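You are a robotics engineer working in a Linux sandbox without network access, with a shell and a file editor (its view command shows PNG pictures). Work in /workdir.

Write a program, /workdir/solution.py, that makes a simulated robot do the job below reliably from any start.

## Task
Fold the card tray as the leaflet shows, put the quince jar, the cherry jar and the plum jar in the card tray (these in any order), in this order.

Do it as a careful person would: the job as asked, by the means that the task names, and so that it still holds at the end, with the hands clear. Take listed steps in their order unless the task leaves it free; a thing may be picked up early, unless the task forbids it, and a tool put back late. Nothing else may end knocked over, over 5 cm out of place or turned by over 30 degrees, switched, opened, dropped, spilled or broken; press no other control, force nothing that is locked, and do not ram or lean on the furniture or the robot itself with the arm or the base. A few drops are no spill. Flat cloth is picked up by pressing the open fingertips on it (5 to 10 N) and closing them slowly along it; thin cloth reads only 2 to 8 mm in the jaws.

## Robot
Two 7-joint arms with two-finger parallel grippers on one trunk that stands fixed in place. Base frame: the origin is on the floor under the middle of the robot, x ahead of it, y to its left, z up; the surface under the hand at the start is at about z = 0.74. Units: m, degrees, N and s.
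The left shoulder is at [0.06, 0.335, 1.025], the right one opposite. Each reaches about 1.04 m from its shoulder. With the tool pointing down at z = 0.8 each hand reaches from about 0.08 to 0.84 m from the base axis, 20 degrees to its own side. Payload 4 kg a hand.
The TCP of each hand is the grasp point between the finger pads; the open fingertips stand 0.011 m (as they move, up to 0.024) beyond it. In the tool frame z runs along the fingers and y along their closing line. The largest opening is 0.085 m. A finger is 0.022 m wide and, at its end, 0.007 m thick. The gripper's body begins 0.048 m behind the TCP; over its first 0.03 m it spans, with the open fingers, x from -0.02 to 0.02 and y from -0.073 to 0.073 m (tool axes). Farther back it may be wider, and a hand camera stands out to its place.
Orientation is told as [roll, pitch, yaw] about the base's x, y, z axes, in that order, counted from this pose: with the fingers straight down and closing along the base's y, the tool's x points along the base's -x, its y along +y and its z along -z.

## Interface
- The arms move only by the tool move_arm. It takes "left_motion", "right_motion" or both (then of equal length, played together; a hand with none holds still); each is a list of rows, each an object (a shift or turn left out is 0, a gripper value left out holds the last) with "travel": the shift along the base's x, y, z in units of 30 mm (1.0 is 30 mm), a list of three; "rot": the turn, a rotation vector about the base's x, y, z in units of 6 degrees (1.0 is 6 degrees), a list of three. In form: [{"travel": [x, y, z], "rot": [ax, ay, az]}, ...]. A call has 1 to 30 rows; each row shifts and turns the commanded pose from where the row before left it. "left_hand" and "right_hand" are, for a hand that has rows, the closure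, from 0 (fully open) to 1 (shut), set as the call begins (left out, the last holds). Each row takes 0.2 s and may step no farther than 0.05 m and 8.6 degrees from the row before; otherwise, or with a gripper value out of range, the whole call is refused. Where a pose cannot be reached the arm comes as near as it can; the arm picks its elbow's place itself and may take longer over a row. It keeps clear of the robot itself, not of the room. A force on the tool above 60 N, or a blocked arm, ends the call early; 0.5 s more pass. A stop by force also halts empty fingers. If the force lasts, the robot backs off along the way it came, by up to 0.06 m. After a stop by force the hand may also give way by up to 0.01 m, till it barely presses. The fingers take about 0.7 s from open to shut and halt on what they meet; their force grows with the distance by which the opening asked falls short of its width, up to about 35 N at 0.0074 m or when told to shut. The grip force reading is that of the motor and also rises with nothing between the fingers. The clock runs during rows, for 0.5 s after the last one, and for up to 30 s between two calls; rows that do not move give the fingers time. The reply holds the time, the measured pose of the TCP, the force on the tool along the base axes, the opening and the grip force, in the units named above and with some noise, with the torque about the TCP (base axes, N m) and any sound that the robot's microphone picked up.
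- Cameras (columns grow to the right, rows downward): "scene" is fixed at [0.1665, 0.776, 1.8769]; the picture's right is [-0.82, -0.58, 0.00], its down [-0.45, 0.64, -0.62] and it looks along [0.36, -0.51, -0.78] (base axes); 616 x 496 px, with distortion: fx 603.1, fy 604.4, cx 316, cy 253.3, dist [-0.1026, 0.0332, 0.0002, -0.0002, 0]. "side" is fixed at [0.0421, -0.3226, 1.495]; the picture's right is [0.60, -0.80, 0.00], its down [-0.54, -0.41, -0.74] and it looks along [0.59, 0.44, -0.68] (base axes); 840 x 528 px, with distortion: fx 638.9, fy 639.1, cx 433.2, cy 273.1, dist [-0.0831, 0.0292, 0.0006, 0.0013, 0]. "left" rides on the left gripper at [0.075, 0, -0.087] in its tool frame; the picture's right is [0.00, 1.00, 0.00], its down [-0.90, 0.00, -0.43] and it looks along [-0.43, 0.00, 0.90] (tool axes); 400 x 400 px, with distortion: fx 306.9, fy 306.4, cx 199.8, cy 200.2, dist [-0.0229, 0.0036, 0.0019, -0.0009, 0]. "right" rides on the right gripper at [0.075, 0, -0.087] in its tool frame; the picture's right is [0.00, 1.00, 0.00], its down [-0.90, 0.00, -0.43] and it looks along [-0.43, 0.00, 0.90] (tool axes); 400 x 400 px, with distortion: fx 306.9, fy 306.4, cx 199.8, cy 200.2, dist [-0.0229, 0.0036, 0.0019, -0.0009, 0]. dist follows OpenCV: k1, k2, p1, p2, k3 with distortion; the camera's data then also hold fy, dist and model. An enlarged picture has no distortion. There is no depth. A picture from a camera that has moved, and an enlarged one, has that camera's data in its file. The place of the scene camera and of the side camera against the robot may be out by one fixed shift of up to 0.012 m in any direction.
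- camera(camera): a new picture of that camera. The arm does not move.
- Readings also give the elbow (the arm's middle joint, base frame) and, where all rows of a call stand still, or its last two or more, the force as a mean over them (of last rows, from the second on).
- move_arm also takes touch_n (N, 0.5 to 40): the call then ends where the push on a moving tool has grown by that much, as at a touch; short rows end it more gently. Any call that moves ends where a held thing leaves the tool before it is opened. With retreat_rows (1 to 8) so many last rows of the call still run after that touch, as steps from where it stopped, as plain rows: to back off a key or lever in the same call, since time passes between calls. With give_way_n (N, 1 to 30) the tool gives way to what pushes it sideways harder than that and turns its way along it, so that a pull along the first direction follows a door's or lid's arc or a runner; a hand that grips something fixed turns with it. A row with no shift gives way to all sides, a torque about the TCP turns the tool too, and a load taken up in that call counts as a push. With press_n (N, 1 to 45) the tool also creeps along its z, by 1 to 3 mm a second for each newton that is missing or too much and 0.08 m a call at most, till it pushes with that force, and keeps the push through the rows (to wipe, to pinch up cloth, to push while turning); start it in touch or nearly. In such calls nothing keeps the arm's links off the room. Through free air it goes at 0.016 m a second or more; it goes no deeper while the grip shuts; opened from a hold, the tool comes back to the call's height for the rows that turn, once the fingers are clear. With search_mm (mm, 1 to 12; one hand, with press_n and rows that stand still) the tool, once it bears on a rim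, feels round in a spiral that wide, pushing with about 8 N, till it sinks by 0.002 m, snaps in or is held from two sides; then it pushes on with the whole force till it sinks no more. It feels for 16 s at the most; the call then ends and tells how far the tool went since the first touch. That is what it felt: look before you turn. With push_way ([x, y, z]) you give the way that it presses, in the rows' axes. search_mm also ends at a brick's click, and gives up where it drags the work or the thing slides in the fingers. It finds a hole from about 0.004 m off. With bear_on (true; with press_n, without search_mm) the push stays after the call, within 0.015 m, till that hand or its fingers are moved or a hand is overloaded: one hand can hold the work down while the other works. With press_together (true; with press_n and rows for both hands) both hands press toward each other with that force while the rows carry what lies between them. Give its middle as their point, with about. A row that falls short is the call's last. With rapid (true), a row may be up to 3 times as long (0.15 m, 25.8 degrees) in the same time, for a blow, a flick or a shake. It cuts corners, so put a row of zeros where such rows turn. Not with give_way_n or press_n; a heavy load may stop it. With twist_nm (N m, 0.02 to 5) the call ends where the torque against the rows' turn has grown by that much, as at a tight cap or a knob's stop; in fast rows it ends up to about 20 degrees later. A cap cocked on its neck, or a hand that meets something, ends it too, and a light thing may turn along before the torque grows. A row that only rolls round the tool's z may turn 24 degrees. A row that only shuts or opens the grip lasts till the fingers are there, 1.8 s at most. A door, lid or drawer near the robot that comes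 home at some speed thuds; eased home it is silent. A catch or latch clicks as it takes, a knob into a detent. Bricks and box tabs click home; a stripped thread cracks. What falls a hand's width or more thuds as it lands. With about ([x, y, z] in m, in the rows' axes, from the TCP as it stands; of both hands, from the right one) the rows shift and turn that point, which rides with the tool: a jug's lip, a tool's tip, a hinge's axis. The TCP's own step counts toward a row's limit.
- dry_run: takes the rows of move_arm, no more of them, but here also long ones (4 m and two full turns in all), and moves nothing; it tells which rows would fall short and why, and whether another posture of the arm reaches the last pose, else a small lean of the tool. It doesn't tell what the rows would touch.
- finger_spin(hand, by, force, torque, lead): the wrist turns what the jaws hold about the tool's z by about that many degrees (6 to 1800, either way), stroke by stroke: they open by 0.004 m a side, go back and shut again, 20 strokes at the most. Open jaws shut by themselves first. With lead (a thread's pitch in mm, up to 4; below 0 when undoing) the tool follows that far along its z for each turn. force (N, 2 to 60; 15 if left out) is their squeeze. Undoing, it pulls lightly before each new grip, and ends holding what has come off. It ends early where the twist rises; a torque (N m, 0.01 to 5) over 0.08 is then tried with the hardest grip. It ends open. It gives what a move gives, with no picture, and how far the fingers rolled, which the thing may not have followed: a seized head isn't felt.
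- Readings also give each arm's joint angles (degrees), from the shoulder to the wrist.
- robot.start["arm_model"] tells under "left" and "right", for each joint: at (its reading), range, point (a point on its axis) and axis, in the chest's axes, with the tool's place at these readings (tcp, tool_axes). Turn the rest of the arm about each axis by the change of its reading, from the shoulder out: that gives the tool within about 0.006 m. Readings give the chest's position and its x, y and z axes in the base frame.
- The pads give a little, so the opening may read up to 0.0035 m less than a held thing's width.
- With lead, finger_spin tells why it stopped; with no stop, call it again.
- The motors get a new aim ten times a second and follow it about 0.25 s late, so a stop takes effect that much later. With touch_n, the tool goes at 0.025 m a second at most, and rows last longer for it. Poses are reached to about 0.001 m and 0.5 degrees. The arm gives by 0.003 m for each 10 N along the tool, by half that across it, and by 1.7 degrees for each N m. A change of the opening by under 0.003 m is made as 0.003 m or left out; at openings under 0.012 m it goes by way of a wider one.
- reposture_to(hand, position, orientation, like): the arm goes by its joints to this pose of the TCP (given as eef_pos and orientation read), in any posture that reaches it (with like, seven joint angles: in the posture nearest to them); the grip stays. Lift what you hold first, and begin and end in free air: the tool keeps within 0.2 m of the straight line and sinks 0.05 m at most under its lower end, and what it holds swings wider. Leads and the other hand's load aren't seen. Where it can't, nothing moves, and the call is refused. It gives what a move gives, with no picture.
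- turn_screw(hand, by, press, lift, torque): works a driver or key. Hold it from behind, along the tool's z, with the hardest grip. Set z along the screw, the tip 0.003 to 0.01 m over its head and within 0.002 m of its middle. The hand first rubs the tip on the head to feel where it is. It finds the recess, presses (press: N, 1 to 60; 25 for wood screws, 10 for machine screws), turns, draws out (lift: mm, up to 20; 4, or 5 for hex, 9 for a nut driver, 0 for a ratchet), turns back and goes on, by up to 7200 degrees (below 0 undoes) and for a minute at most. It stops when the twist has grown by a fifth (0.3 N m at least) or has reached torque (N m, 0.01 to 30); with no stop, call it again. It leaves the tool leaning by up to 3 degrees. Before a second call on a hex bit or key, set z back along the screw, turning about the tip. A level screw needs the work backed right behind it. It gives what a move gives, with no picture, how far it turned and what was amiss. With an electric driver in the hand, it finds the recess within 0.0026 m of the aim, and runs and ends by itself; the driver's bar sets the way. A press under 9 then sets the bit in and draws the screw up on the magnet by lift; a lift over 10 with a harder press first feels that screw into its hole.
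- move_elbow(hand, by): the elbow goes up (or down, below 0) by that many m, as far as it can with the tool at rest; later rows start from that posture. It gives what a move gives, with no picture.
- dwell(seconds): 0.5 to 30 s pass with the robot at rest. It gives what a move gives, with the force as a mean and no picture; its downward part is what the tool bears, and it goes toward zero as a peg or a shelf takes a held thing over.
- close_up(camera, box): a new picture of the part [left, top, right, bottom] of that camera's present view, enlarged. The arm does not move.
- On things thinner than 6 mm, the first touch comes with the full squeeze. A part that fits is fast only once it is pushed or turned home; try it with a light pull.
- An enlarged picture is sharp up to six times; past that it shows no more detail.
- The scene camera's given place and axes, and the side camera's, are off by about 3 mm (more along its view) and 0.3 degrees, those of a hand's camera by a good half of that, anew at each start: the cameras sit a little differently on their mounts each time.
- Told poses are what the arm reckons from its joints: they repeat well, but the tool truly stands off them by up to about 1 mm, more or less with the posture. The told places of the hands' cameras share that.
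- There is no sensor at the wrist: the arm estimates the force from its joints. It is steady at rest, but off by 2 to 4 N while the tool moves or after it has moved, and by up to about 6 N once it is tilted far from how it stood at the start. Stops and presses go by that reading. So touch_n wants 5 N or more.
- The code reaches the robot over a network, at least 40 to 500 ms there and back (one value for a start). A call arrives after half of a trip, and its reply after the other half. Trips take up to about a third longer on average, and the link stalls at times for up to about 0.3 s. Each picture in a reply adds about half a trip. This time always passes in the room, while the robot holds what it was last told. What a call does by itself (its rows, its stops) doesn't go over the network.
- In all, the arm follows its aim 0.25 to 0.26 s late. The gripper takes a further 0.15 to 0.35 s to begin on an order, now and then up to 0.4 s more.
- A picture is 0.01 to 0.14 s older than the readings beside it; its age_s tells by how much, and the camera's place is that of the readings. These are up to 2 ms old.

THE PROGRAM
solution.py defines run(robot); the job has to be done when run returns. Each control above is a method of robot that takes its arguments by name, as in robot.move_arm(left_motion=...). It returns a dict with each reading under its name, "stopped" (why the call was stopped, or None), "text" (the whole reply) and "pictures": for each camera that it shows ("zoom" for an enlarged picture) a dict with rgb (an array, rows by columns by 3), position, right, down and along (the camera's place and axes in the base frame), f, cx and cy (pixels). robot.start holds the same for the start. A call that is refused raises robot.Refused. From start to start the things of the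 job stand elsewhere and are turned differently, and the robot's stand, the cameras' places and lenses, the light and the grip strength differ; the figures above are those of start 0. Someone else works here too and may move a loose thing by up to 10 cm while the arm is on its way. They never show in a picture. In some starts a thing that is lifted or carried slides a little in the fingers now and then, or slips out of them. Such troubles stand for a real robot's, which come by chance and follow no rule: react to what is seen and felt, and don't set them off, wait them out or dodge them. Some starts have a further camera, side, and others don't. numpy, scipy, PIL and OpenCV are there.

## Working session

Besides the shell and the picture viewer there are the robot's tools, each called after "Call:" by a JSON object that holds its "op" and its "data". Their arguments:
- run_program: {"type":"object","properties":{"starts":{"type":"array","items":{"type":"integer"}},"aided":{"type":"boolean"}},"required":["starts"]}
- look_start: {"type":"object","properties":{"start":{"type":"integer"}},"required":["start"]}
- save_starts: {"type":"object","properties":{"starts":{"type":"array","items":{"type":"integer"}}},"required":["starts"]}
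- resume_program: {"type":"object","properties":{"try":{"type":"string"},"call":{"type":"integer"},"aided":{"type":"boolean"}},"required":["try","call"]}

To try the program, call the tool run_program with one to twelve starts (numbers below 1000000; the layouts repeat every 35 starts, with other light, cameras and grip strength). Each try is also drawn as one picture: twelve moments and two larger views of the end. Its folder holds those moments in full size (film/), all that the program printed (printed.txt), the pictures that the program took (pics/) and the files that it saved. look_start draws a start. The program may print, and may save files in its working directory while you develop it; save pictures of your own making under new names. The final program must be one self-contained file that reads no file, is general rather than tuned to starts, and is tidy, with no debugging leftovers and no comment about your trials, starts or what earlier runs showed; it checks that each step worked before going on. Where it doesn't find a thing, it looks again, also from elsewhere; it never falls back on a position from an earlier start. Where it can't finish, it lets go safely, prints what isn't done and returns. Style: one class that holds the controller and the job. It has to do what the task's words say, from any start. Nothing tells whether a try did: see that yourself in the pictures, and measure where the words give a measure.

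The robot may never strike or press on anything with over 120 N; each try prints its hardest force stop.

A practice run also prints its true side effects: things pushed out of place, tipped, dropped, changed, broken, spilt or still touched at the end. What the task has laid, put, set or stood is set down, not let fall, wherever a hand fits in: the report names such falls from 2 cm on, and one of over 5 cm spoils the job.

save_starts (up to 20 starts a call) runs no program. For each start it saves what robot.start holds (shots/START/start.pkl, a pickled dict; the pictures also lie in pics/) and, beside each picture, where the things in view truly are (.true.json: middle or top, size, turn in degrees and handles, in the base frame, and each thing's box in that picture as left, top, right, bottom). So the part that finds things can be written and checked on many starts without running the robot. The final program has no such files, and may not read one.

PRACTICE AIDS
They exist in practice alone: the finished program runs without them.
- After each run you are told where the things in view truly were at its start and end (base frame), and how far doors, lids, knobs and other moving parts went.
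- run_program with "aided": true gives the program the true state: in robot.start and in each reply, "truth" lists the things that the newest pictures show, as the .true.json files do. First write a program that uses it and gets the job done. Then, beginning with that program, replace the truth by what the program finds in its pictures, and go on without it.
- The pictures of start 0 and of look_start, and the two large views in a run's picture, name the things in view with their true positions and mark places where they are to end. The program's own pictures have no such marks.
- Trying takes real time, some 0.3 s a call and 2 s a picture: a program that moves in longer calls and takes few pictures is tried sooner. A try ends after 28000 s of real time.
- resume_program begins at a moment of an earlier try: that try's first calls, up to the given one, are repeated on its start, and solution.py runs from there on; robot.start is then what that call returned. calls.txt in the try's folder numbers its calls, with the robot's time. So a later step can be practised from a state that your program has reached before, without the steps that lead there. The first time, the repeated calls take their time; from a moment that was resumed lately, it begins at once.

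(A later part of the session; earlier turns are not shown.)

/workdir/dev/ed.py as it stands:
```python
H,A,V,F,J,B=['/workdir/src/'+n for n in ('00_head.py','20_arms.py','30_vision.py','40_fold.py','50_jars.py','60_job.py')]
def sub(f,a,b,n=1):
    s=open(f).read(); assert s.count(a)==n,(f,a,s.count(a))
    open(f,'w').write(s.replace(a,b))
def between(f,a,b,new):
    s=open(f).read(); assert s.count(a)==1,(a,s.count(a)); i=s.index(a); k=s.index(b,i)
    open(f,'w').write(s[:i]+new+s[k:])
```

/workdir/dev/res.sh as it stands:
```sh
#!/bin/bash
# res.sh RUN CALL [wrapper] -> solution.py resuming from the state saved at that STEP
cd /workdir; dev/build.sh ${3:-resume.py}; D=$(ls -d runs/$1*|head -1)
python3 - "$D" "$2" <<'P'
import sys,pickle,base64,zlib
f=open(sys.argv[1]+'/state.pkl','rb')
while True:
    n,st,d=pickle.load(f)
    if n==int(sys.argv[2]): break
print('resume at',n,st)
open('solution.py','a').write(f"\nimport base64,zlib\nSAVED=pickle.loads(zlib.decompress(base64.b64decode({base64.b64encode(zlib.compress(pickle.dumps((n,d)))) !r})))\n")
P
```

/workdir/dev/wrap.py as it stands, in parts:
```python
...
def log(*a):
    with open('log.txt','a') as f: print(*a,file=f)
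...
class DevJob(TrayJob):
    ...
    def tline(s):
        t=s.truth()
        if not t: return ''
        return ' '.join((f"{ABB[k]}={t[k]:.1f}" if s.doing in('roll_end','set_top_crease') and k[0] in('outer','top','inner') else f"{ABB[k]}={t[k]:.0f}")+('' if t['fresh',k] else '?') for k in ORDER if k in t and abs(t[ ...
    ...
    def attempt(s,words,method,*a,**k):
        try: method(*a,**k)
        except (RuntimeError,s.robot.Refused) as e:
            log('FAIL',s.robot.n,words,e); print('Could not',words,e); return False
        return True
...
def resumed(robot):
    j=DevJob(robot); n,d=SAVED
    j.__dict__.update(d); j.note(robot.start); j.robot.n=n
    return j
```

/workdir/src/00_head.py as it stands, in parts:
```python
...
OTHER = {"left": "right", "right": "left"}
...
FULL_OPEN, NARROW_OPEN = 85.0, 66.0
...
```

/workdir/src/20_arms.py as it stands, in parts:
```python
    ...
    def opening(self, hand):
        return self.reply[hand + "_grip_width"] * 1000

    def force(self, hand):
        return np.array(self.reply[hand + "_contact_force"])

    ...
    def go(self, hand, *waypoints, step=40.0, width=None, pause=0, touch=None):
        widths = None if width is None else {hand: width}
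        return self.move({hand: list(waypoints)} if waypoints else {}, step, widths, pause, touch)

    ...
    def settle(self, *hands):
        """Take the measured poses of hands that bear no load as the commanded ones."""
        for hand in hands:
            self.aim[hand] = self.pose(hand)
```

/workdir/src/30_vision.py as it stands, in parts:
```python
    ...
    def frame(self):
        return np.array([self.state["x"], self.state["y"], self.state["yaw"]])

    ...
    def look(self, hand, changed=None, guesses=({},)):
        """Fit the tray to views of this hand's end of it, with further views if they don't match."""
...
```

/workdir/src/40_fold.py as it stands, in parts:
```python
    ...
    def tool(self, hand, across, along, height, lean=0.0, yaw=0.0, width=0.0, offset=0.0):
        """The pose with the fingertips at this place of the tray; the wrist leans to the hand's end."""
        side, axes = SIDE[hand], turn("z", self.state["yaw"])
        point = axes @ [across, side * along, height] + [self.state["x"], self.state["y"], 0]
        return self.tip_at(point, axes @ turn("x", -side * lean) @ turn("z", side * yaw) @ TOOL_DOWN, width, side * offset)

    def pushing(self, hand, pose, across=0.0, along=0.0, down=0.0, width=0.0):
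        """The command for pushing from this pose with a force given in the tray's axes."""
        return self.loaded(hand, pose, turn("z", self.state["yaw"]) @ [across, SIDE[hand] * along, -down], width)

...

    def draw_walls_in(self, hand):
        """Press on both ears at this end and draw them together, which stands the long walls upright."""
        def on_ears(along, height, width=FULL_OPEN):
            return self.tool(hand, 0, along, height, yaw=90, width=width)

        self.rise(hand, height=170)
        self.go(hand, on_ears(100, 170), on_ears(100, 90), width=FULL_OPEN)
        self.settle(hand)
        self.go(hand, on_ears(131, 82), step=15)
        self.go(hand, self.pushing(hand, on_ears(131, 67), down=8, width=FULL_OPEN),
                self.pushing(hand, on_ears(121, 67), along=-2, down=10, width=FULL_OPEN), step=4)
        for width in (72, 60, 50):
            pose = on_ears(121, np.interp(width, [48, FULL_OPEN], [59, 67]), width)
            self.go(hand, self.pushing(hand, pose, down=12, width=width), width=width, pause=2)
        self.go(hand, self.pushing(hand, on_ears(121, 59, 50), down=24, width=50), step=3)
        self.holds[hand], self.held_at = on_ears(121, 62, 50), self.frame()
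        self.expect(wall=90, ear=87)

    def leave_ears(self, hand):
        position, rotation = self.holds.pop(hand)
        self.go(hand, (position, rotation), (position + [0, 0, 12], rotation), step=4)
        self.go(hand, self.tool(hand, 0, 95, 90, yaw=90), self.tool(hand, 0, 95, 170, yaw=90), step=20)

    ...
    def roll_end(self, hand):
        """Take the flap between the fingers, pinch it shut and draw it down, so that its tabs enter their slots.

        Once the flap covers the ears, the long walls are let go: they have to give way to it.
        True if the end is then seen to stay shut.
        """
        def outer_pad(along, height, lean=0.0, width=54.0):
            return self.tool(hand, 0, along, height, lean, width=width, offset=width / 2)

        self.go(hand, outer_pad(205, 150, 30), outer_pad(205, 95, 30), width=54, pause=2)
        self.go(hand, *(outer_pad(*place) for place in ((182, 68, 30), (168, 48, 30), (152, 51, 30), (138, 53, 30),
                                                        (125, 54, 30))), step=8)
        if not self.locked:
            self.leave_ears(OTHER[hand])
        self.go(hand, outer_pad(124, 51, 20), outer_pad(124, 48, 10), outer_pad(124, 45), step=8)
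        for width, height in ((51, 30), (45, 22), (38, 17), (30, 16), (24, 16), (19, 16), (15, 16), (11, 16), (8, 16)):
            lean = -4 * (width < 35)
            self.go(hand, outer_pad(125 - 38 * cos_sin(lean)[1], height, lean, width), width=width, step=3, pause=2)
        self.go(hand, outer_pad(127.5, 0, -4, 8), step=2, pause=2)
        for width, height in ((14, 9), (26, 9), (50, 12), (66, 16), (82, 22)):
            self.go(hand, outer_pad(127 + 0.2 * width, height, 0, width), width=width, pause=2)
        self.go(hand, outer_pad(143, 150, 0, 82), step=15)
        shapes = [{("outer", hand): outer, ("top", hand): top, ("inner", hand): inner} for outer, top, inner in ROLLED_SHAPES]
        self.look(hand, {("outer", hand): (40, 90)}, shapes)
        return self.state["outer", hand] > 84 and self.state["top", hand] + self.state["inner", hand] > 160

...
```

```bash
cd /workdir; ./rw | sed -E 's/ RO=[^|]*/ /'
```

```text
/workdir/runs/075_start49/
[243] roll_end L(-1,180.8,109.0) F(-0,-1,0) w54 NW=92? FW=92 LO=50.5 LT=46.8 LI=25.4 |-1,0,1 a-0 
[244] roll_end L(-0,102.1,68.3) F(-1,3,-0) w54 NW=92? FW=92 LO=88.0 LT=49.8 LI=26.8 |-1,0,2 a-0 
[245] leave_ears R(-2,-122.7,68.6) F(-1,-0,0) w49 NW=92? FW=78 LO=81 LT=55 LI=28 |-1,-7,1 a-0 
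[246] leave_ears R(-2,-96.6,168.3) F(-1,-0,1) w49 NW=77 FW=78 LO=80 LT=56 LI=28 |-1,-9,1 a-0 
[247] roll_end L(1,93.2,52.3) F(-4,-1,11) w55 NW=79 FW=78 LO=91.8 LT=28.5 LI=83.1 |-1,-11,1 a-0 
[248] roll_end L(1,97.5,33.3) F(2,1,5) w52 NW=79 FW=78 LO=88.5 LT=40.8 LI=94.3 |-1,-10,1 a-0 
[249] roll_end L(2,99.3,26.9) F(-1,-2,7) w46 NW=79 FW=79 LO=88.8 LT=41.5 LI=100.4 |-0,-9,1 a-0 
[250] roll_end L(1,104.6,20.2) F(-1,0,5) w40 NW=80 FW=80 LO=89.0 LT=42.3 LI=104.2 |-1,-1,1 a-0 
[251] roll_end L(1,111.5,18.4) F(-0,1,4) w34 NW=81 FW=81 LO=89.3 LT=45.0 LI=110.5 |-1,1,1 a-0 
[252] roll_end L(1,114.7,18.1) F(-1,-0,1) w27 NW=81 FW=81 LO=89.5 LT=49.7 LI=112.4 |-1,1,1 a-0 
[253] roll_end L(0,117.8,16.7) F(1,1,0) w20 NW=82 FW=82 LO=89.6 LT=56.3 LI=112.9 |-1,1,1 a-0 
[254] roll_end L(0,119.7,15.4) F(-0,1,-1) w14 NW=83 FW=83 LO=90.2 LT=59.5 LI=117.4 |-1,0,2 a-0 
[255] roll_end L(0,122.0,15.7) F(-1,1,-0) w11 NW=83 FW=83 LO=90.4 LT=61.6 LI=118.0 |-1,1,2 a-0 
[256] roll_end L(-1,122.9,16.1) F(-0,1,0) w11 NW=83 FW=83 LO=90.4 LT=61.8 LI=117.9 |-2,2,2 a-0 
[257] roll_end L(2,123.3,6.2) F(-1,2,14) w11 NW=83 FW=83 LO=90.4 LT=64.0 LI=115.8 |-2,2,1 a-0 
[258] roll_end L(-1,123.2,8.6) F(0,1,-2) w14 NW=83 FW=83 LO=89.8 LT=63.9 LI=110.8 |-4,6,3 a-0 t1 
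[259] roll_end L(-1,119.9,8.6) F(-0,2,-0) w27 NW=83 FW=83 LO=89.0 LT=63.5 LI=100.2 |-4,8,2 a-0 
[260] roll_end L(-1,112.4,11.5) F(0,1,1) w50 NW=82 FW=82 LO=87.4 LT=56.7 LI=84.5 |-3,8,1 a-0 
[261] roll_end L(-1,107.3,15.3) F(0,1,0) w66 NW=81 FW=81 LO=75.6 LT=44.3 LI=67.8 |-3,-1,1 a-0 
[262] roll_end L(-0,103.1,21.4) F(-1,1,-1) w82 NW=77 FW=77 LO=58.6 LT=43.7 LI=65.0 |-3,-13,1 a-0 
[263] roll_end L(-0,102.7,149.6) F(-1,1,-1) w82 NW=77? FW=77 LO=51.3 LT=43.7 LI=64.9 |-2,-16,1 a-0 
[264] rise L(-1,103.0,162.2) F(-1,0,-1) w82 NW=77? FW=77 LO=51 LT=44 LI=65 |-2,-16,1 a-0 
[265] look L(-0,141.1,219.4) F(-0,1,-1) NW=76 FW=77 LO=51? LT=44 LI=65 |-2,-16,1 a-0 
[267] look L(-71,180.9,269.8) F(1,0,-1) NW=76 FW=77 LO=51 LT=44 LI=65 |-2,-16,1 a-0 
FIT True mis0.0076 6.0s [519.8 58.3 4. ] err(3.8,2.3,2.0) NW=74 FW=80/77 LNE=69/77 LFE=90/77 RNE=87/75 RFE=87/76 LO=54/51 LT=44 LI=72/65 
```

```bash
cd /workdir; for r in 066_start49 067_start49 068_start49 069_start49 070_start49 071_start49 072_start49; do echo == $r; grep -E "roll_end|run " runs/$r/log.txt | sed -E 's/LNE=[0-9?]* LFE=[0-9?]* //; s/RNE=[0-9?]* RFE=[0-9?]* //; s/ RO=[^|]*/ /; s/ +/ /g' | head -19 | cut -c1-130 | awk 'NR>1 && NR<=16'; done 2>&1 | head -120
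```

```text
== 066_start49
[253] roll_end L(1,98,46.9) F(-1,4,2) w54 NW=92? FW=91 LO=90 LT=69 LI=45 |-1,1,1 a-0 
[254] roll_end L(0,99,30.9) F(1,1,1) w51 NW=92? FW=90 LO=89 LT=86 LI=44 |-1,-0,1 a-0 row 6 (left hand): LEFT
[255] roll_end L(0,99,30.6) F(2,1,2) w51 R(-6,-118,50.9) F(-2,-2,14) w53 NW=92? FW=91 LO=89 LT=87 LI=43 |-1,-0,1 a-0 
[256] roll_end L(-0,101,22.4) F(1,0,0) w46 NW=90 FW=91? LO=89 LT=92 LI=48 |-1,-0,1 a-0 row 5 (left hand): LEFT
[257] roll_end L(-0,102,22.8) F(-0,-1,1) w46 R(-6,-118,50.8) F(-3,-1,14) w53 NW=91 FW=91? LO=89 LT=92 LI=47 |-1,-0,1 a-0 
[258] roll_end L(-0,105,15.2) F(1,-1,2) w39 NW=91? FW=91 LO=89 LT=98 LI=51 |-1,-0,1 a-0 
[259] roll_end L(0,112,11.5) F(-2,-2,6) w31 NW=91? FW=91 LO=89 LT=98 LI=63 |-1,-0,1 a-0 
[260] roll_end L(0,113,11.4) F(-1,-3,7) w26 NW=91? FW=91 LO=90 LT=85 LI=79 |-1,-0,1 a-0 
[261] roll_end L(1,115,11.8) F(-1,-3,8) w22 NW=91? FW=91 LO=90 LT=76 LI=93 |-1,1,1 a-0 
[262] roll_end L(-0,121,7.6) F(-0,-0,-1) w15 NW=90 FW=91? LO=90 LT=80 LI=99 |-1,-1,1 a-0 row 3 (left hand): LEFT heard: click, cli
[263] roll_end L(1,121,8.2) F(-1,1,-1) w15 R(-5,-118,50.0) F(-1,0,12) w53 NW=90? FW=91 LO=90 LT=80 LI=99 |-1,-1,2 a-0 
[264] roll_end L(0,121,8.3) F(-0,-3,-2) w12 NW=90? FW=91 LO=90 LT=81 LI=99 |-1,-0,2 a-0 
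[265] roll_end L(1,120,10.1) F(-1,-3,-1) w10 NW=90? FW=91 LO=90 LT=81 LI=99 |-1,-0,3 a-0 t1 
[266] roll_end L(0,122,9.1) F(-1,-1,-1) w14 NW=91 FW=91? LO=90 LT=82 LI=99 |-1,1,2 a-0 
[267] roll_end L(-0,119,8.7) F(-0,1,-0) w26 NW=91? FW=91 LO=90 LT=82 LI=98 |-1,1,2 a-0 
== 067_start49
[244] roll_end L(0,97,47.3) F(-0,3,3) w54 NW=92? FW=91 LO=90 LT=67 LI=47 |-1,0,1 a-0 
[245] roll_end L(1,101,37.1) F(-0,1,0) w51 NW=92? FW=88 LO=86 LT=76 LI=52 |-1,-2,1 a-0 row 4 (left hand): LEFT
[246] roll_end L(-0,100,30.0) F(1,-1,1) w51 R(-3,-121,51.2) F(-2,2,14) w53 NW=92? FW=91 LO=87 LT=82 LI=51 |-1,-2,1 a-0 
[247] roll_end L(0,102,22.6) F(1,-1,2) w45 NW=92? FW=91 LO=88 LT=88 LI=54 |-1,-2,1 a-0 
[248] roll_end L(1,105,15.1) F(1,-1,1) w38 NW=92? FW=91 LO=89 LT=94 LI=57 |-1,-2,1 a-0 
[249] roll_end L(0,111,12.0) F(-3,-1,6) w30 NW=92? FW=91 LO=89 LT=97 LI=64 |-1,-3,1 a-0 
[250] roll_end L(0,112,11.9) F(-2,-4,5) w26 NW=92? FW=91 LO=89 LT=85 LI=80 |-1,-3,1 a-0 
[251] roll_end L(1,119,8.2) F(-1,1,-1) w19 NW=92? FW=90 LO=90 LT=70 LI=109 |-0,-3,1 a-0 row 3 (left hand): LEFT
[252] roll_end L(1,119,8.2) F(-1,1,-1) w19 R(-2,-121,50.9) F(-0,2,11) w53 NW=92? FW=90 LO=90 LT=70 LI=109 |-0,-3,2 a-0 
[253] roll_end L(0,119,8.2) F(-1,-1,-1) w16 NW=90 FW=90? LO=90 LT=70 LI=109 |-0,-3,2 a-0 
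[254] roll_end L(-0,118,8.6) F(-0,-0,1) w12 NW=90 FW=90? LO=90 LT=69 LI=109 |-1,-2,2 a-0 row 3 (left hand): LEFT
[255] roll_end L(0,119,9.1) F(0,-3,-0) w12 R(-2,-122,50.9) F(-1,1,11) w53 NW=90 FW=90? LO=90 LT=69 LI=110 |-0,-2,2 a-0 
[256] roll_end L(0,119,10.2) F(-1,-4,-1) w11 NW=90 FW=90? LO=90 LT=70 LI=110 |-0,-1,3 a-0 
[257] roll_end L(0,122,8.6) F(-1,-2,1) w15 NW=90 FW=90? LO=90 LT=76 LI=104 |-0,-1,2 a-0 
[258] roll_end L(-0,119,9.4) F(-0,1,-0) w26 NW=90 FW=90? LO=90 LT=76 LI=103 |-0,-1,2 a-0 
== 068_start49
[244] roll_end L(0,97,46.7) F(-1,4,3) w54 NW=92? FW=91 LO=90 LT=68 LI=46 |-1,0,1 a-0 
[245] roll_end L(1,99,31.6) F(1,2,2) w50 NW=92? FW=91 LO=90 LT=70 LI=61 |-1,0,1 a-0 
[246] roll_end L(-1,102,22.3) F(0,-0,0) w46 NW=92? FW=90 LO=89 LT=78 LI=63 |-1,0,1 a-0 row 5 (left hand): LEFT
[247] roll_end L(-0,102,22.5) F(-1,0,-0) w46 R(-1,-121,51.7) F(1,1,13) w53 NW=92? FW=91 LO=89 LT=78 LI=63 |-1,0,2 a-0 
[248] roll_end L(0,106,15.4) F(-1,-0,-0) w40 NW=92? FW=90 LO=88 LT=88 LI=62 |-1,-1,1 a-0 row 5 (left hand): LEFT
[249] roll_end L(1,106,15.7) F(-1,0,1) w38 R(-1,-121,51.8) F(2,1,13) w53 NW=92? FW=91 LO=89 LT=89 LI=62 |-1,0,1 a-1 
[250] roll_end L(1,111,12.8) F(-1,-1,7) w30 NW=92? FW=91 LO=90 LT=96 LI=64 |-1,0,1 a-0 
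[251] roll_end L(1,113,12.8) F(-2,-2,7) w26 NW=92? FW=91 LO=90 LT=86 LI=77 |-1,0,1 a-0 
[252] roll_end L(1,115,12.9) F(-2,-2,6) w22 NW=92? FW=91 LO=90 LT=76 LI=92 |-1,0,1 a-0 
[253] roll_end L(1,121,9.2) F(-0,1,-1) w15 NW=92? FW=90 LO=90 LT=78 LI=101 |-0,-1,1 a-0 row 3 (left hand): LEFT
[254] roll_end L(0,121,7.9) F(-1,0,0) w15 R(-3,-122,50.6) F(1,0,13) w54 NW=91 FW=90? LO=90 LT=78 LI=101 |-0,-1,2 a-0 
[255] roll_end L(0,121,8.1) F(-2,-2,-1) w12 NW=91 FW=90? LO=90 LT=80 LI=101 |-0,-1,2 a-0 
[256] roll_end L(-0,120,9.9) F(-2,-3,-0) w10 NW=91 FW=90? LO=90 LT=79 LI=101 |-0,-1,3 a-0 t1 
[257] roll_end L(-0,120,7.4) F(-2,-4,1) w10 NW=91 FW=90? LO=90 LT=79 LI=101 |-0,-1,1 a-0 
[258] roll_end L(-0,120,7.4) F(-3,-3,7) w10 NW=91 FW=90? LO=90 LT=80 LI=101 |-0,-1,1 a-0 
== 069_start49
[244] roll_end L(0,97,46.8) F(-0,2,3) w54 NW=92? FW=91 LO=88 LT=76 LI=40 |-1,-3,1 a-0 
[245] roll_end L(0,99,30.7) F(-0,0,1) w50 NW=92? FW=91 LO=88 LT=78 LI=54 |-1,-3,1 a-0 
[246] roll_end L(0,102,22.3) F(-0,0,1) w44 NW=92? FW=91 LO=88 LT=79 LI=64 |-1,-3,1 a-0 
[247] roll_end L(0,105,15.6) F(1,-2,1) w38 NW=92? FW=91 LO=88 LT=78 LI=74 |-1,-3,1 a-0 
[248] roll_end L(0,112,9.5) F(-1,-2,-0) w30 NW=92? FW=91 LO=89 LT=81 LI=84 |-1,-3,1 a-0 
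[249] roll_end L(-0,114,8.8) F(-1,-2,1) w22 NW=92? FW=91 LO=90 LT=76 LI=94 |-1,-2,2 a-0 
[250] roll_end L(0,116,9.1) F(-0,-2,-1) w20 NW=92? FW=91 LO=89 LT=73 LI=99 |-1,-2,2 a-0 
[251] roll_end L(0,119,9.1) F(-1,-1,-1) w14 NW=92? FW=91 LO=90 LT=70 LI=108 |-1,-1,2 a-0 
[252] roll_end L(0,122,9.2) F(-0,-1,0) w14 NW=92? FW=91 LO=90 LT=71 LI=108 |-1,0,2 a-0 
[253] roll_end L(-0,121,10.0) F(1,-4,-1) w10 NW=92? FW=91 LO=90 LT=72 LI=108 |-1,0,3 a-0 t1 
[254] roll_end L(0,121,3.7) F(-0,1,6) w10 NW=92? FW=91 LO=90 LT=73 LI=107 |-1,1,1 a-0 
[255] roll_end L(-0,120,2.5) F(-1,0,16) w9 NW=92? FW=91 LO=90 LT=73 LI=107 |-1,1,1 a-0 
[256] roll_end L(-0,120,2.3) F(-2,-1,26) w10 NW=92? FW=91 LO=90 LT=73 LI=107 |-1,0,1 a-0 
[257] roll_end L(-0,123,8.7) F(-1,-1,-2) w14 NW=92? FW=91 LO=90 LT=73 LI=106 |-2,1,4 a-0 t1 
[258] roll_end L(0,119,9.1) F(-1,3,-0) w26 NW=92? FW=91 LO=90 LT=73 LI=106 |-2,1,4 a-0 t1 
== 070_start49
[248] roll_end L(0,97,46.1) F(-1,3,2) w54 NW=92? FW=92 LO=84 LT=49 LI=74 |-1,-7,1 a-1 
[249] roll_end L(0,99,30.2) F(-1,0,2) w50 NW=92? FW=92 LO=86 LT=52 LI=86 |-1,-7,1 a-1 
[250] roll_end L(0,103,21.6) F(1,-1,1) w45 NW=92? FW=91 LO=87 LT=53 LI=95 |-1,-7,1 a-1 
[251] roll_end L(-0,106,14.8) F(0,-0,1) w38 NW=92? FW=91 LO=88 LT=59 LI=99 |-1,-7,1 a-1 
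[252] roll_end L(1,113,8.8) F(-0,-2,0) w30 NW=92? FW=91 LO=89 LT=66 LI=104 |-1,-7,1 a-1 
[253] roll_end L(0,116,7.4) F(-0,-2,1) w25 NW=92? FW=91 LO=90 LT=68 LI=107 |-1,-7,2 a-1 
[254] roll_end L(0,118,7.8) F(0,-1,-1) w19 NW=92? FW=91 LO=90 LT=69 LI=111 |-1,-7,2 a-1 
[255] roll_end L(-0,119,8.0) F(-0,-4,-1) w16 NW=92? FW=91 LO=90 LT=69 LI=111 |-2,-5,2 a-1 
[256] roll_end L(-0,121,8.1) F(0,-5,-0) w12 NW=92? FW=91 LO=90 LT=69 LI=111 |-2,-1,2 a-1 
[257] roll_end L(0,121,9.4) F(-1,-5,1) w10 NW=92? FW=91 LO=90 LT=69 LI=111 |-2,1,3 a-1 t1 
[258] roll_end L(-0,123,7.9) F(-0,-3,0) w14 NW=92? FW=91 LO=90 LT=68 LI=112 |-2,1,2 a-1 
[259] roll_end L(0,120,7.8) F(-0,1,0) w26 NW=92? FW=91 LO=89 LT=68 LI=103 |-2,1,2 a-1 
[260] roll_end L(0,113,8.7) F(-1,2,1) w51 NW=92? FW=91 LO=88 LT=63 LI=88 |-2,1,2 a-1 
[261] roll_end L(0,125,150.7) F(1,1,-2) w51 NW=91 FW=91? LO=51 LT=47 LI=67 |-2,4,19 a0 t8 
== 071_start49
[248] roll_end L(0,97.6,45.5) F(-1,3,1) w54 NW=92? FW=92 LO=86.8 LT=47.9 LI=72.2 |-1,-3,1 a-1 
[249] roll_end L(0,99.7,29.8) F(-0,-0,1) w50 NW=92? FW=91 LO=88.2 LT=55.8 LI=79.6 |-1,-3,1 a-1 
[250] roll_end L(-0,102.4,21.9) F(1,1,2) w45 NW=92? FW=91 LO=87.6 LT=59.6 LI=84.8 |-1,-3,1 a-1 
[251] roll_end L(0,106.3,15.3) F(0,0,1) w38 NW=92? FW=91 LO=87.9 LT=62.9 LI=90.7 |-1,-3,1 a-1 
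[252] roll_end L(1,112.9,9.3) F(-1,-1,-0) w30 NW=92? FW=91 LO=89.0 LT=65.5 LI=100.3 |-1,-3,1 a-1 
[253] roll_end L(0,116.2,8.3) F(0,-1,-2) w24 NW=92? FW=91 LO=89.5 LT=66.7 LI=105.2 |-1,-3,2 a-1 
[254] roll_end L(1,118.0,8.0) F(-1,-2,-1) w20 NW=92? FW=91 LO=89.7 LT=68.0 LI=107.7 |-1,-3,2 a-1 
[255] roll_end L(0,119.7,9.1) F(1,-2,-0) w15 NW=92? FW=91 LO=90.0 LT=69.1 LI=110.7 |-1,-3,2 a-1 
[256] roll_end L(-0,120.5,9.1) F(-1,-5,-1) w12 NW=92? FW=91 LO=90.0 LT=69.1 LI=110.9 |-1,-1,2 a-1 
[257] roll_end L(0,120.1,9.5) F(-0,-7,0) w11 NW=92? FW=91 LO=90.0 LT=68.9 LI=111.1 |-1,-0,3 a-1 t1 
[258] roll_end L(0,122.1,8.8) F(-1,-3,-1) w14 NW=92? FW=91 LO=90.0 LT=68.5 LI=111.4 |-1,-0,3 a-1 
[259] roll_end L(0,121.9,9.0) F(-0,-2,-1) w14 NW=92? FW=91 LO=90.0 LT=68.5 LI=111.4 |-1,-0,3 a-1 t1 
[260] roll_end L(-0,120.5,9.4) F(-1,-0,-0) w14 NW=92? FW=91 LO=90.0 LT=68.2 LI=110.4 |-1,-0,3 a-1 t1 
[261] roll_end L(1,119.9,9.4) F(-2,-1,-1) w14 NW=92? FW=91 LO=89.9 LT=68.3 LI=109.9 |-1,-0,3 a-1 t1 
[262] roll_end L(0,118.9,9.6) F(1,0,-0) w14 NW=92? FW=91 LO=89.8 LT=68.3 LI=108.7 |-1,-0,3 a-1 t1 
== 072_start49
[248] roll_end L(1,96.2,46.2) F(1,4,2) w55 NW=92? FW=92 LO=87.8 LT=47.5 LI=71.1 |-2,-3,1 a-1 
[249] roll_end L(1,98.5,29.9) F(-1,0,2) w50 NW=92? FW=91 LO=88.9 LT=55.6 LI=79.0 |-2,-3,1 a-1 
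[250] roll_end L(1,101.4,22.5) F(-0,1,2) w46 NW=92? FW=91 LO=88.5 LT=59.1 LI=84.0 |-2,-3,1 a-1 
[251] roll_end L(0,105.2,15.0) F(0,2,0) w38 NW=92? FW=91 LO=88.5 LT=63.2 LI=90.0 |-2,-3,1 a-1 
[252] roll_end L(1,111.6,9.6) F(0,-2,-0) w30 NW=92? FW=91 LO=88.9 LT=65.3 LI=99.6 |-2,-3,1 a-1 
[253] roll_end L(1,114.9,7.9) F(-0,0,-1) w24 NW=92? FW=91 LO=89.4 LT=65.9 LI=105.0 |-2,-3,2 a-1 
[254] roll_end L(1,117.9,8.6) F(-1,-1,-1) w20 NW=92? FW=91 LO=89.8 LT=67.8 LI=108.3 |-2,-3,2 a-1 
[255] roll_end L(1,119.0,8.5) F(-1,-2,-1) w15 NW=92? FW=91 LO=90.0 LT=68.7 LI=110.8 |-1,-3,2 a-1 
[256] roll_end L(0,119.4,8.7) F(0,-3,-0) w12 NW=92? FW=91 LO=90.0 LT=68.8 LI=111.2 |-2,-2,2 a-1 
[257] roll_end L(0,119.3,9.6) F(1,-5,-0) w11 NW=92? FW=91 LO=90.0 LT=68.7 LI=111.3 |-2,-1,3 a-1 t1 
[258] roll_end L(1,118.2,9.1) F(-1,-1,-0) w14 NW=92? FW=91 LO=89.8 LT=68.5 LI=108.6 |-2,-1,3 a-1 t1 
[259] roll_end L(1,118.3,17.9) F(-1,0,-1) w14 NW=92? FW=91 LO=89.8 LT=69.1 LI=108.5 |-2,-1,6 a-1 t2 
[260] roll_end L(0,118.5,17.3) F(-1,-1,-1) w10 NW=92? FW=91 LO=90.0 LT=69.3 LI=110.7 |-2,-1,6 a-1 t2 
[261] roll_end L(-2,119.0,9.1) F(0,-2,1) w9 NW=92? FW=91 LO=90.0 LT=69.3 LI=110.7 |-3,-1,2 a0 
[262] roll_end L(-2,119.0,8.0) F(1,-2,11) w9 NW=92? FW=91 LO=90.0 LT=69.3 LI=110.7 |-3,-1,1 a0 
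```

```bash
cd /workdir; grep -E "raise_wall" runs/064_start11/log.txt | cut -c1-150; grep -h "roll_end R" runs/064_start1[123]/log.txt | sed -E 's/LNE=[0-9?]* LFE=[0-9?]* //; s/RNE=[0-9?]* RFE=[0-9?]* //; s/ LO=[^R]*/ /; s/ +/ /g' | cut -c1-130
```

```text
[131] raise_wall L(147,20,8.1) F(-1,-2,-0)  NW=14 FW=20 |-0,-1,1 a-0 
[132] raise_wall L(44,20,36.2) F(4,-1,5)  NW=14 FW=134 |-0,-1,1 a-0 
[133] raise_wall L(44,20,36.2) F(3,-1,5)  NW=14 FW=134 |-0,-1,1 a-0 
[134] raise_wall L(106,20,51.9) F(-1,-1,-1)  NW=14 FW=77 |-0,-1,1 a-0 
[135] raise_wall L(109,140,129.5) F(-1,0,-0)  NW=14 FW=77 |-0,-1,1 a-0 
[136] raise_wall L(-149,19,2.8) F(-0,-1,0)  NW=14 FW=77 |-0,-1,1 a-0 
[137] raise_wall L(-43,19,37.6) F(-3,-1,3)  NW=134 FW=77 |-0,-1,1 a-0 
[138] raise_wall L(-43,19,37.6) F(-3,-1,3)  NW=134 FW=77 |1,-1,1 a-0 
[139] raise_wall L(-105,19,51.5) F(-2,-0,1)  NW=76 FW=77 |1,-1,1 a-0 
[140] raise_wall L(-110,140,129.8) F(-1,-2,-0)  NW=76 FW=77 |1,-1,1 a-0 
[319] roll_end R(-0,-182,108.2) F(1,-1,0) w54 NW=90? FW=90 RO=51 RT=50 RI=26 |-1,-1,2 a-0 
[320] roll_end R(1,-98,47.2) F(0,-4,4) w55 NW=90? FW=90 RO=90 RT=76 RI=36 |-1,-1,1 a-0 
[321] roll_end R(2,-103,35.8) F(-0,1,2) w52 NW=90? FW=90 RO=87 RT=87 RI=42 |-2,-0,1 a-0 row 5 (right hand): LEFT
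[323] roll_end R(0,-103,21.8) F(1,-1,2) w45 NW=90? FW=90 RO=88 RT=96 RI=44 |-2,-0,1 a-0 
[324] roll_end R(0,-107,14.3) F(-1,1,2) w37 NW=90? FW=90 RO=90 RT=98 RI=52 |-2,-0,1 a-0 
[325] roll_end R(1,-112,11.3) F(1,2,5) w31 NW=90? FW=90 RO=90 RT=99 RI=61 |-2,-0,1 a-0 
[326] roll_end R(1,-113,10.9) F(1,4,4) w27 NW=90? FW=90 RO=90 RT=88 RI=75 |-2,-0,1 a-0 
[327] roll_end R(1,-115,11.5) F(0,4,6) w22 NW=90? FW=90 RO=90 RT=78 RI=91 |-2,-0,1 a-0 
[328] roll_end R(1,-117,11.5) F(-1,4,6) w18 NW=90? FW=90 RO=90 RT=72 RI=100 |-2,-0,1 a-0 
[329] roll_end R(1,-121,10.3) F(1,-0,3) w10 NW=90? FW=90 RO=90 RT=80 RI=101 |-1,-0,2 a-0 row 3 (right hand): LEFT heard: click, cl
[331] roll_end R(0,-122,9.4) F(3,2,3) w11 NW=90? FW=90 RO=90 RT=80 RI=100 |-2,-0,1 a-0 
[332] roll_end R(-1,-122,8.3) F(-1,1,0) w14 NW=90? FW=90 RO=90 RT=80 RI=99 |-2,-0,2 a-0 
[333] roll_end R(-0,-119,8.4) F(-1,-2,0) w26 NW=90? FW=90 RO=90 RT=81 RI=98 |-2,-0,2 a-0 
[334] roll_end R(-0,-112,8.2) F(-1,-1,-1) w50 NW=90? FW=90 RO=90 RT=81 RI=98 |-2,-0,2 a-0 
[335] roll_end R(0,-124,149.9) F(-1,-1,1) w50 NW=90? FW=90 RO=90 RT=81 RI=98 |-2,-0,2 a-0 
[314] roll_end R(-0,-181,108.9) F(1,-2,1) w54 NW=90? FW=90 RO=50 RT=48 RI=25 |-1,-2,2 a1 
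[315] roll_end R(0,-98,47.2) F(0,-5,4) w55 NW=90? FW=90 RO=90 RT=76 RI=36 |-1,-2,1 a1 
[316] roll_end R(1,-100,32.0) F(1,-4,4) w52 NW=90? FW=90 RO=90 RT=87 RI=40 |-1,-2,1 a1 
[317] roll_end R(1,-103,24.6) F(3,-1,2) w45 NW=90? FW=90 RO=90 RT=95 RI=43 |-1,-1,1 a1 row 5 (right hand): LEFT
[319] roll_end R(0,-106,14.7) F(-0,-2,1) w38 NW=90? FW=90 RO=90 RT=99 RI=50 |-1,-1,1 a1 
[320] roll_end R(1,-112,11.5) F(-1,-0,5) w31 NW=90? FW=90 RO=90 RT=99 RI=60 |-1,-1,1 a1 
[321] roll_end R(1,-113,11.6) F(1,4,5) w28 NW=90? FW=90 RO=90 RT=90 RI=72 |-1,-1,1 a1 
[322] roll_end R(1,-115,11.8) F(0,4,3) w23 NW=90? FW=90 RO=90 RT=78 RI=90 |-1,-1,1 a1 
[323] roll_end R(1,-117,11.9) F(-0,5,5) w19 NW=90? FW=90 RO=90 RT=73 RI=99 |-1,-1,1 a1 
[324] roll_end R(1,-120,12.2) F(-0,4,4) w13 NW=90? FW=90 RO=90 RT=69 RI=109 |-1,-1,1 a1 
[325] roll_end R(1,-121,11.7) F(-1,3,3) w11 NW=90? FW=90 RO=90 RT=73 RI=107 |-1,-1,1 a1 
[326] roll_end R(1,-123,9.2) F(1,2,2) w14 NW=90? FW=90 RO=90 RT=80 RI=100 |-1,-1,1 a1 heard: click, click
[327] roll_end R(0,-120,8.7) F(1,-2,0) w26 NW=90? FW=90 RO=90 RT=80 RI=99 |-1,-1,2 a1 
[328] roll_end R(1,-113,9.3) F(-1,-3,-0) w50 NW=90? FW=90 RO=90 RT=80 RI=99 |-1,-1,2 a1 
[329] roll_end R(1,-126,150.8) F(1,-2,2) w50 NW=90? FW=90 RO=90 RT=80 RI=99 |-1,-1,2 a1 
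[306] roll_end R(-0,-181,108.6) F(-2,0,-0) w54 NW=90? FW=90 RO=50 RT=49 RI=24 |-2,0,2 a0 
[307] roll_end R(0,-97,45.5) F(1,0,1) w54 NW=90? FW=90 RO=90 RT=79 RI=36 |-2,0,1 a0 
[308] roll_end R(-0,-99,30.1) F(-0,-0,1) w50 NW=90? FW=90 RO=90 RT=90 RI=40 |-2,0,1 a0 
[309] roll_end R(-1,-103,21.9) F(-1,1,2) w44 NW=90? FW=90 RO=89 RT=98 RI=42 |-2,0,1 a0 
[310] roll_end R(-1,-106,15.5) F(1,0,-0) w37 NW=90? FW=90 RO=90 RT=98 RI=51 |-2,0,1 a0 row 5 (right hand): LEFT
[312] roll_end R(1,-111,13.1) F(-1,1,7) w30 NW=90? FW=90 RO=90 RT=98 RI=61 |-2,0,1 a0 
[313] roll_end R(1,-112,13.1) F(-3,1,6) w27 NW=90? FW=90 RO=90 RT=89 RI=73 |-2,0,1 a0 
[314] roll_end R(1,-114,13.3) F(-1,3,7) w23 NW=90? FW=90 RO=90 RT=80 RI=86 |-2,0,1 a0 
[315] roll_end R(1,-116,13.4) F(-1,1,6) w18 NW=90? FW=90 RO=90 RT=73 RI=98 |-2,0,1 a0 
[316] roll_end R(2,-120,11.2) F(-2,2,4) w11 NW=90? FW=90 RO=90 RT=81 RI=100 |-2,0,1 a0 heard: click, click
[317] roll_end R(2,-120,11.0) F(-1,4,3) w11 NW=90? FW=90 RO=90 RT=81 RI=100 |-2,0,1 a0 
[318] roll_end R(0,-122,9.2) F(0,1,2) w14 NW=90? FW=90 RO=90 RT=81 RI=99 |-2,0,2 a0 
[319] roll_end R(0,-119,9.3) F(-0,0,-0) w26 NW=90? FW=90 RO=90 RT=81 RI=98 |-2,0,2 a0 
[320] roll_end R(0,-111,9.0) F(-2,-1,1) w50 NW=90? FW=90 RO=90 RT=81 RI=98 |-2,0,2 a0 
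[321] roll_end R(-0,-125,151.5) F(-1,-0,0) w50 NW=90? FW=90 RO=90 RT=81 RI=98 |-2,0,2 a0 
```

```bash
cd /workdir; python3 - <<'E'
import sys; sys.path.insert(0,'dev')
from ed import *
sub(F,'''        if not self.locked:
            self.leave_ears(OTHER[hand])
        self.go(hand, outer_pad(124, 51, 20), outer_pad(124, 48, 10), outer_pad(124, 45), step=8)
''','')
sub(F,'''(138, 53, 30),
                                                        (125, 54, 30))), step=8)''','''(138, 53, 30),
                                                        (125, 54, 30), (124, 51, 20), (124, 48, 10), (124, 45, 0))), step=8)''')
sub(F,'''        Once the flap covers the ears, the long walls are let go: they have to give way to it.
''','')
sub(F,'def draw_walls_in(self, hand):','def draw_walls_in(self, hand, grip):')
sub(F,'''        for width in (72, 60, 50):''','''        for width in np.linspace(FULL_OPEN, grip, 4)[1:]:''')
sub(F,'''        self.go(hand, self.pushing(hand, on_ears(121, 59, 50), down=24, width=50), step=3)
        self.holds[hand], self.held_at = on_ears(121, 62, 50), self.frame()''','''        self.go(hand, self.pushing(hand, on_ears(121, 59, grip), down=24, width=grip), step=3)
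        self.holds[hand], self.held_at = on_ears(121, 62, grip), self.frame()''')
E
cat > dev/t49d.py <<'E'
def run(robot):
    j=resumed(robot); j.settle('left','right'); j.holds['right']=j.tool('right',0,121,62,yaw=90,width=50)
    j.state.update({('outer','left'):51.,('top','left'):47.,('inner','left'):66.})
    for w in (62,58,55,52,58):
        j.leave_ears('right')
        j.look('right',{('wall',-1):(60,100),('wall',1):(60,100)})
        j.draw_walls_in('right',w)
        j.look('left',{('wall',-1):(60,100),('wall',1):(60,100)})
        log('W',w,j.opening('right'),j.force('right'),j.tline())
    j.attempt('roll',j.roll_end,'left')
E
dev/res.sh 065_start49 242 t49d.py
```

```text
resume at 242 fit
```

Call:
{"op": "resume_program", "data": {"try": "065_start49", "call": 263, "aided": true}}

```text
start 49: the program ran to its end; ended at 858 s after 112 calls; force stops 0; side effects: harvest left front ear is still touched; harvest left back ear is still touched; picture: runs/076_start49/film.png
truly, at the start (base frame, m): card tray middle [0.657, 0.016, 0.741], turned 96.0 degrees; quince jar middle [0.601, 0.426, 0.776], turned 69.0 degrees; card tray inside top [0.653, 0.016, 0.743], turned 96.0 degrees; cherry jar middle [0.496, -0.256, 0.776], turned -39.0 degrees; plum jar middle [0.583, -0.45, 0.776], turned 144.0 degrees; card tray right back ear middle [0.546, 0.156, 0.741], turned to 0.0 degrees (shut 90.0, open 0.0); card tray right wall top middle [0.638, 0.205, 0.741], turned to 0.0 degrees (shut 90.0, open 0.0); card tray right outer wall middle [0.642, 0.17, 0.741], turned to 0.0 degrees (shut 90.0, open 0.0); card tray right inner wall middle [0.635, 0.239, 0.741], turned to 0.0 degrees (shut 90.0, open 0.0); card tray back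 wall middle [0.56, 0.006, 0.741], turned to 0.0 degrees (shut 90.0, open 0.0); card tray left back ear middle [0.576, -0.143, 0.741], turned to 0.0 degrees (shut 90.0, open 0.0); card tray right front ear middle [0.738, 0.175, 0.741], turned to 0.0 degrees (shut 90.0, open 0.0); card tray left inner wall middle [0.68, -0.207, 0.741], turned to 0.0 degrees (shut 90.0, open 0.0); card tray left wall top middle [0.676, -0.173, 0.741], turned to 0.0 degrees (shut 90.0, open 0.0); card tray left outer wall middle [0.673, -0.138, 0.741], turned to 0.0 degrees (shut 90.0, open 0.0); card tray front wall middle [0.755, 0.026, 0.741], turned to 0.0 degrees (shut 90.0, open 0.0)
truly, at the end (base frame, m): card tray middle [0.51, 0.074, 0.742], turned 91.0 degrees; quince jar middle [0.601, 0.426, 0.776], turned 69.0 degrees; card tray inside top [0.506, 0.074, 0.743], turned 91.0 degrees; cherry jar middle [0.498, -0.362, 0.776], turned -39.0 degrees; plum jar middle [0.583, -0.45, 0.776], turned 144.0 degrees; card tray left front ear middle [0.549, -0.046, 0.771], turned to 88.0 degrees (shut 90.0, open 0.0); card tray left back ear middle [0.478, -0.048, 0.771], turned to 88.0 degrees (shut 90.0, open 0.0); card tray left outer wall middle [0.514, -0.074, 0.761], turned to 38.1 degrees (shut 90.0, open 0.0); card tray left wall top middle [0.515, -0.101, 0.783], turned to 1.3 degrees (shut 90.0, open 0.0); card tray left inner wall middle [0.515, -0.117, 0.813], turned to 26.2 degrees (shut 90.0, open 0.0); card tray front wall middle [0.576, 0.076, 0.773], turned to 91.5 degrees (shut 90.0, open 0.0); card tray back wall middle [0.445, 0.073, 0.773], turned to 91.5 degrees (shut 90.0, open 0.0); card tray right inner wall middle [0.508, 0.174, 0.786], turned to 82.8 degrees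 (shut 90.0, open 0.0); card tray right wall top middle [0.507, 0.198, 0.807], turned to 56.9 degrees (shut 90.0, open 0.0); card tray right front ear middle [0.543, 0.195, 0.771], turned to 89.5 degrees (shut 90.0, open 0.0); card tray right back ear middle [0.472, 0.193, 0.771], turned to 89.5 degrees (shut 90.0, open 0.0)
truly, parts that move: card tray right back ear turns from 90 (shut) to 0 (open) degrees: 0 at the start, 0 to 90.1 on the way, 89.5 at the end; card tray right wall top turns from 90 (shut) to 0 (open) degrees: 0 at the start, 0 to 61.5 on the way, 56.9 at the end; card tray right outer wall turns from 90 (shut) to 0 (open) degrees: 0 at the start, 0 to 90.5 on the way, 87.8 at the end; card tray right inner wall turns from 90 (shut) to 0 (open) degrees: 0 at the start, 0 to 122.7 on the way, 82.8 at the end; card tray back wall turns from 90 (shut) to 0 (open) degrees: 0 at the start, 0 to 92 on the way, 91.5 at the end; card tray left back ear turns from 90 (shut) to 0 (open) degrees: 0 at the start, 0 to 91.6 on the way, 88 at the end; card tray right front ear turns from 90 (shut) to 0 (open) degrees: 0 at the start, 0 to 90.1 on the way, 89.5 at the end; card tray left inner wall turns from 90 (shut) to 0 (open) degrees: 0 at the start, 0 to 26.3 on the way, 26.2 at the end
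```

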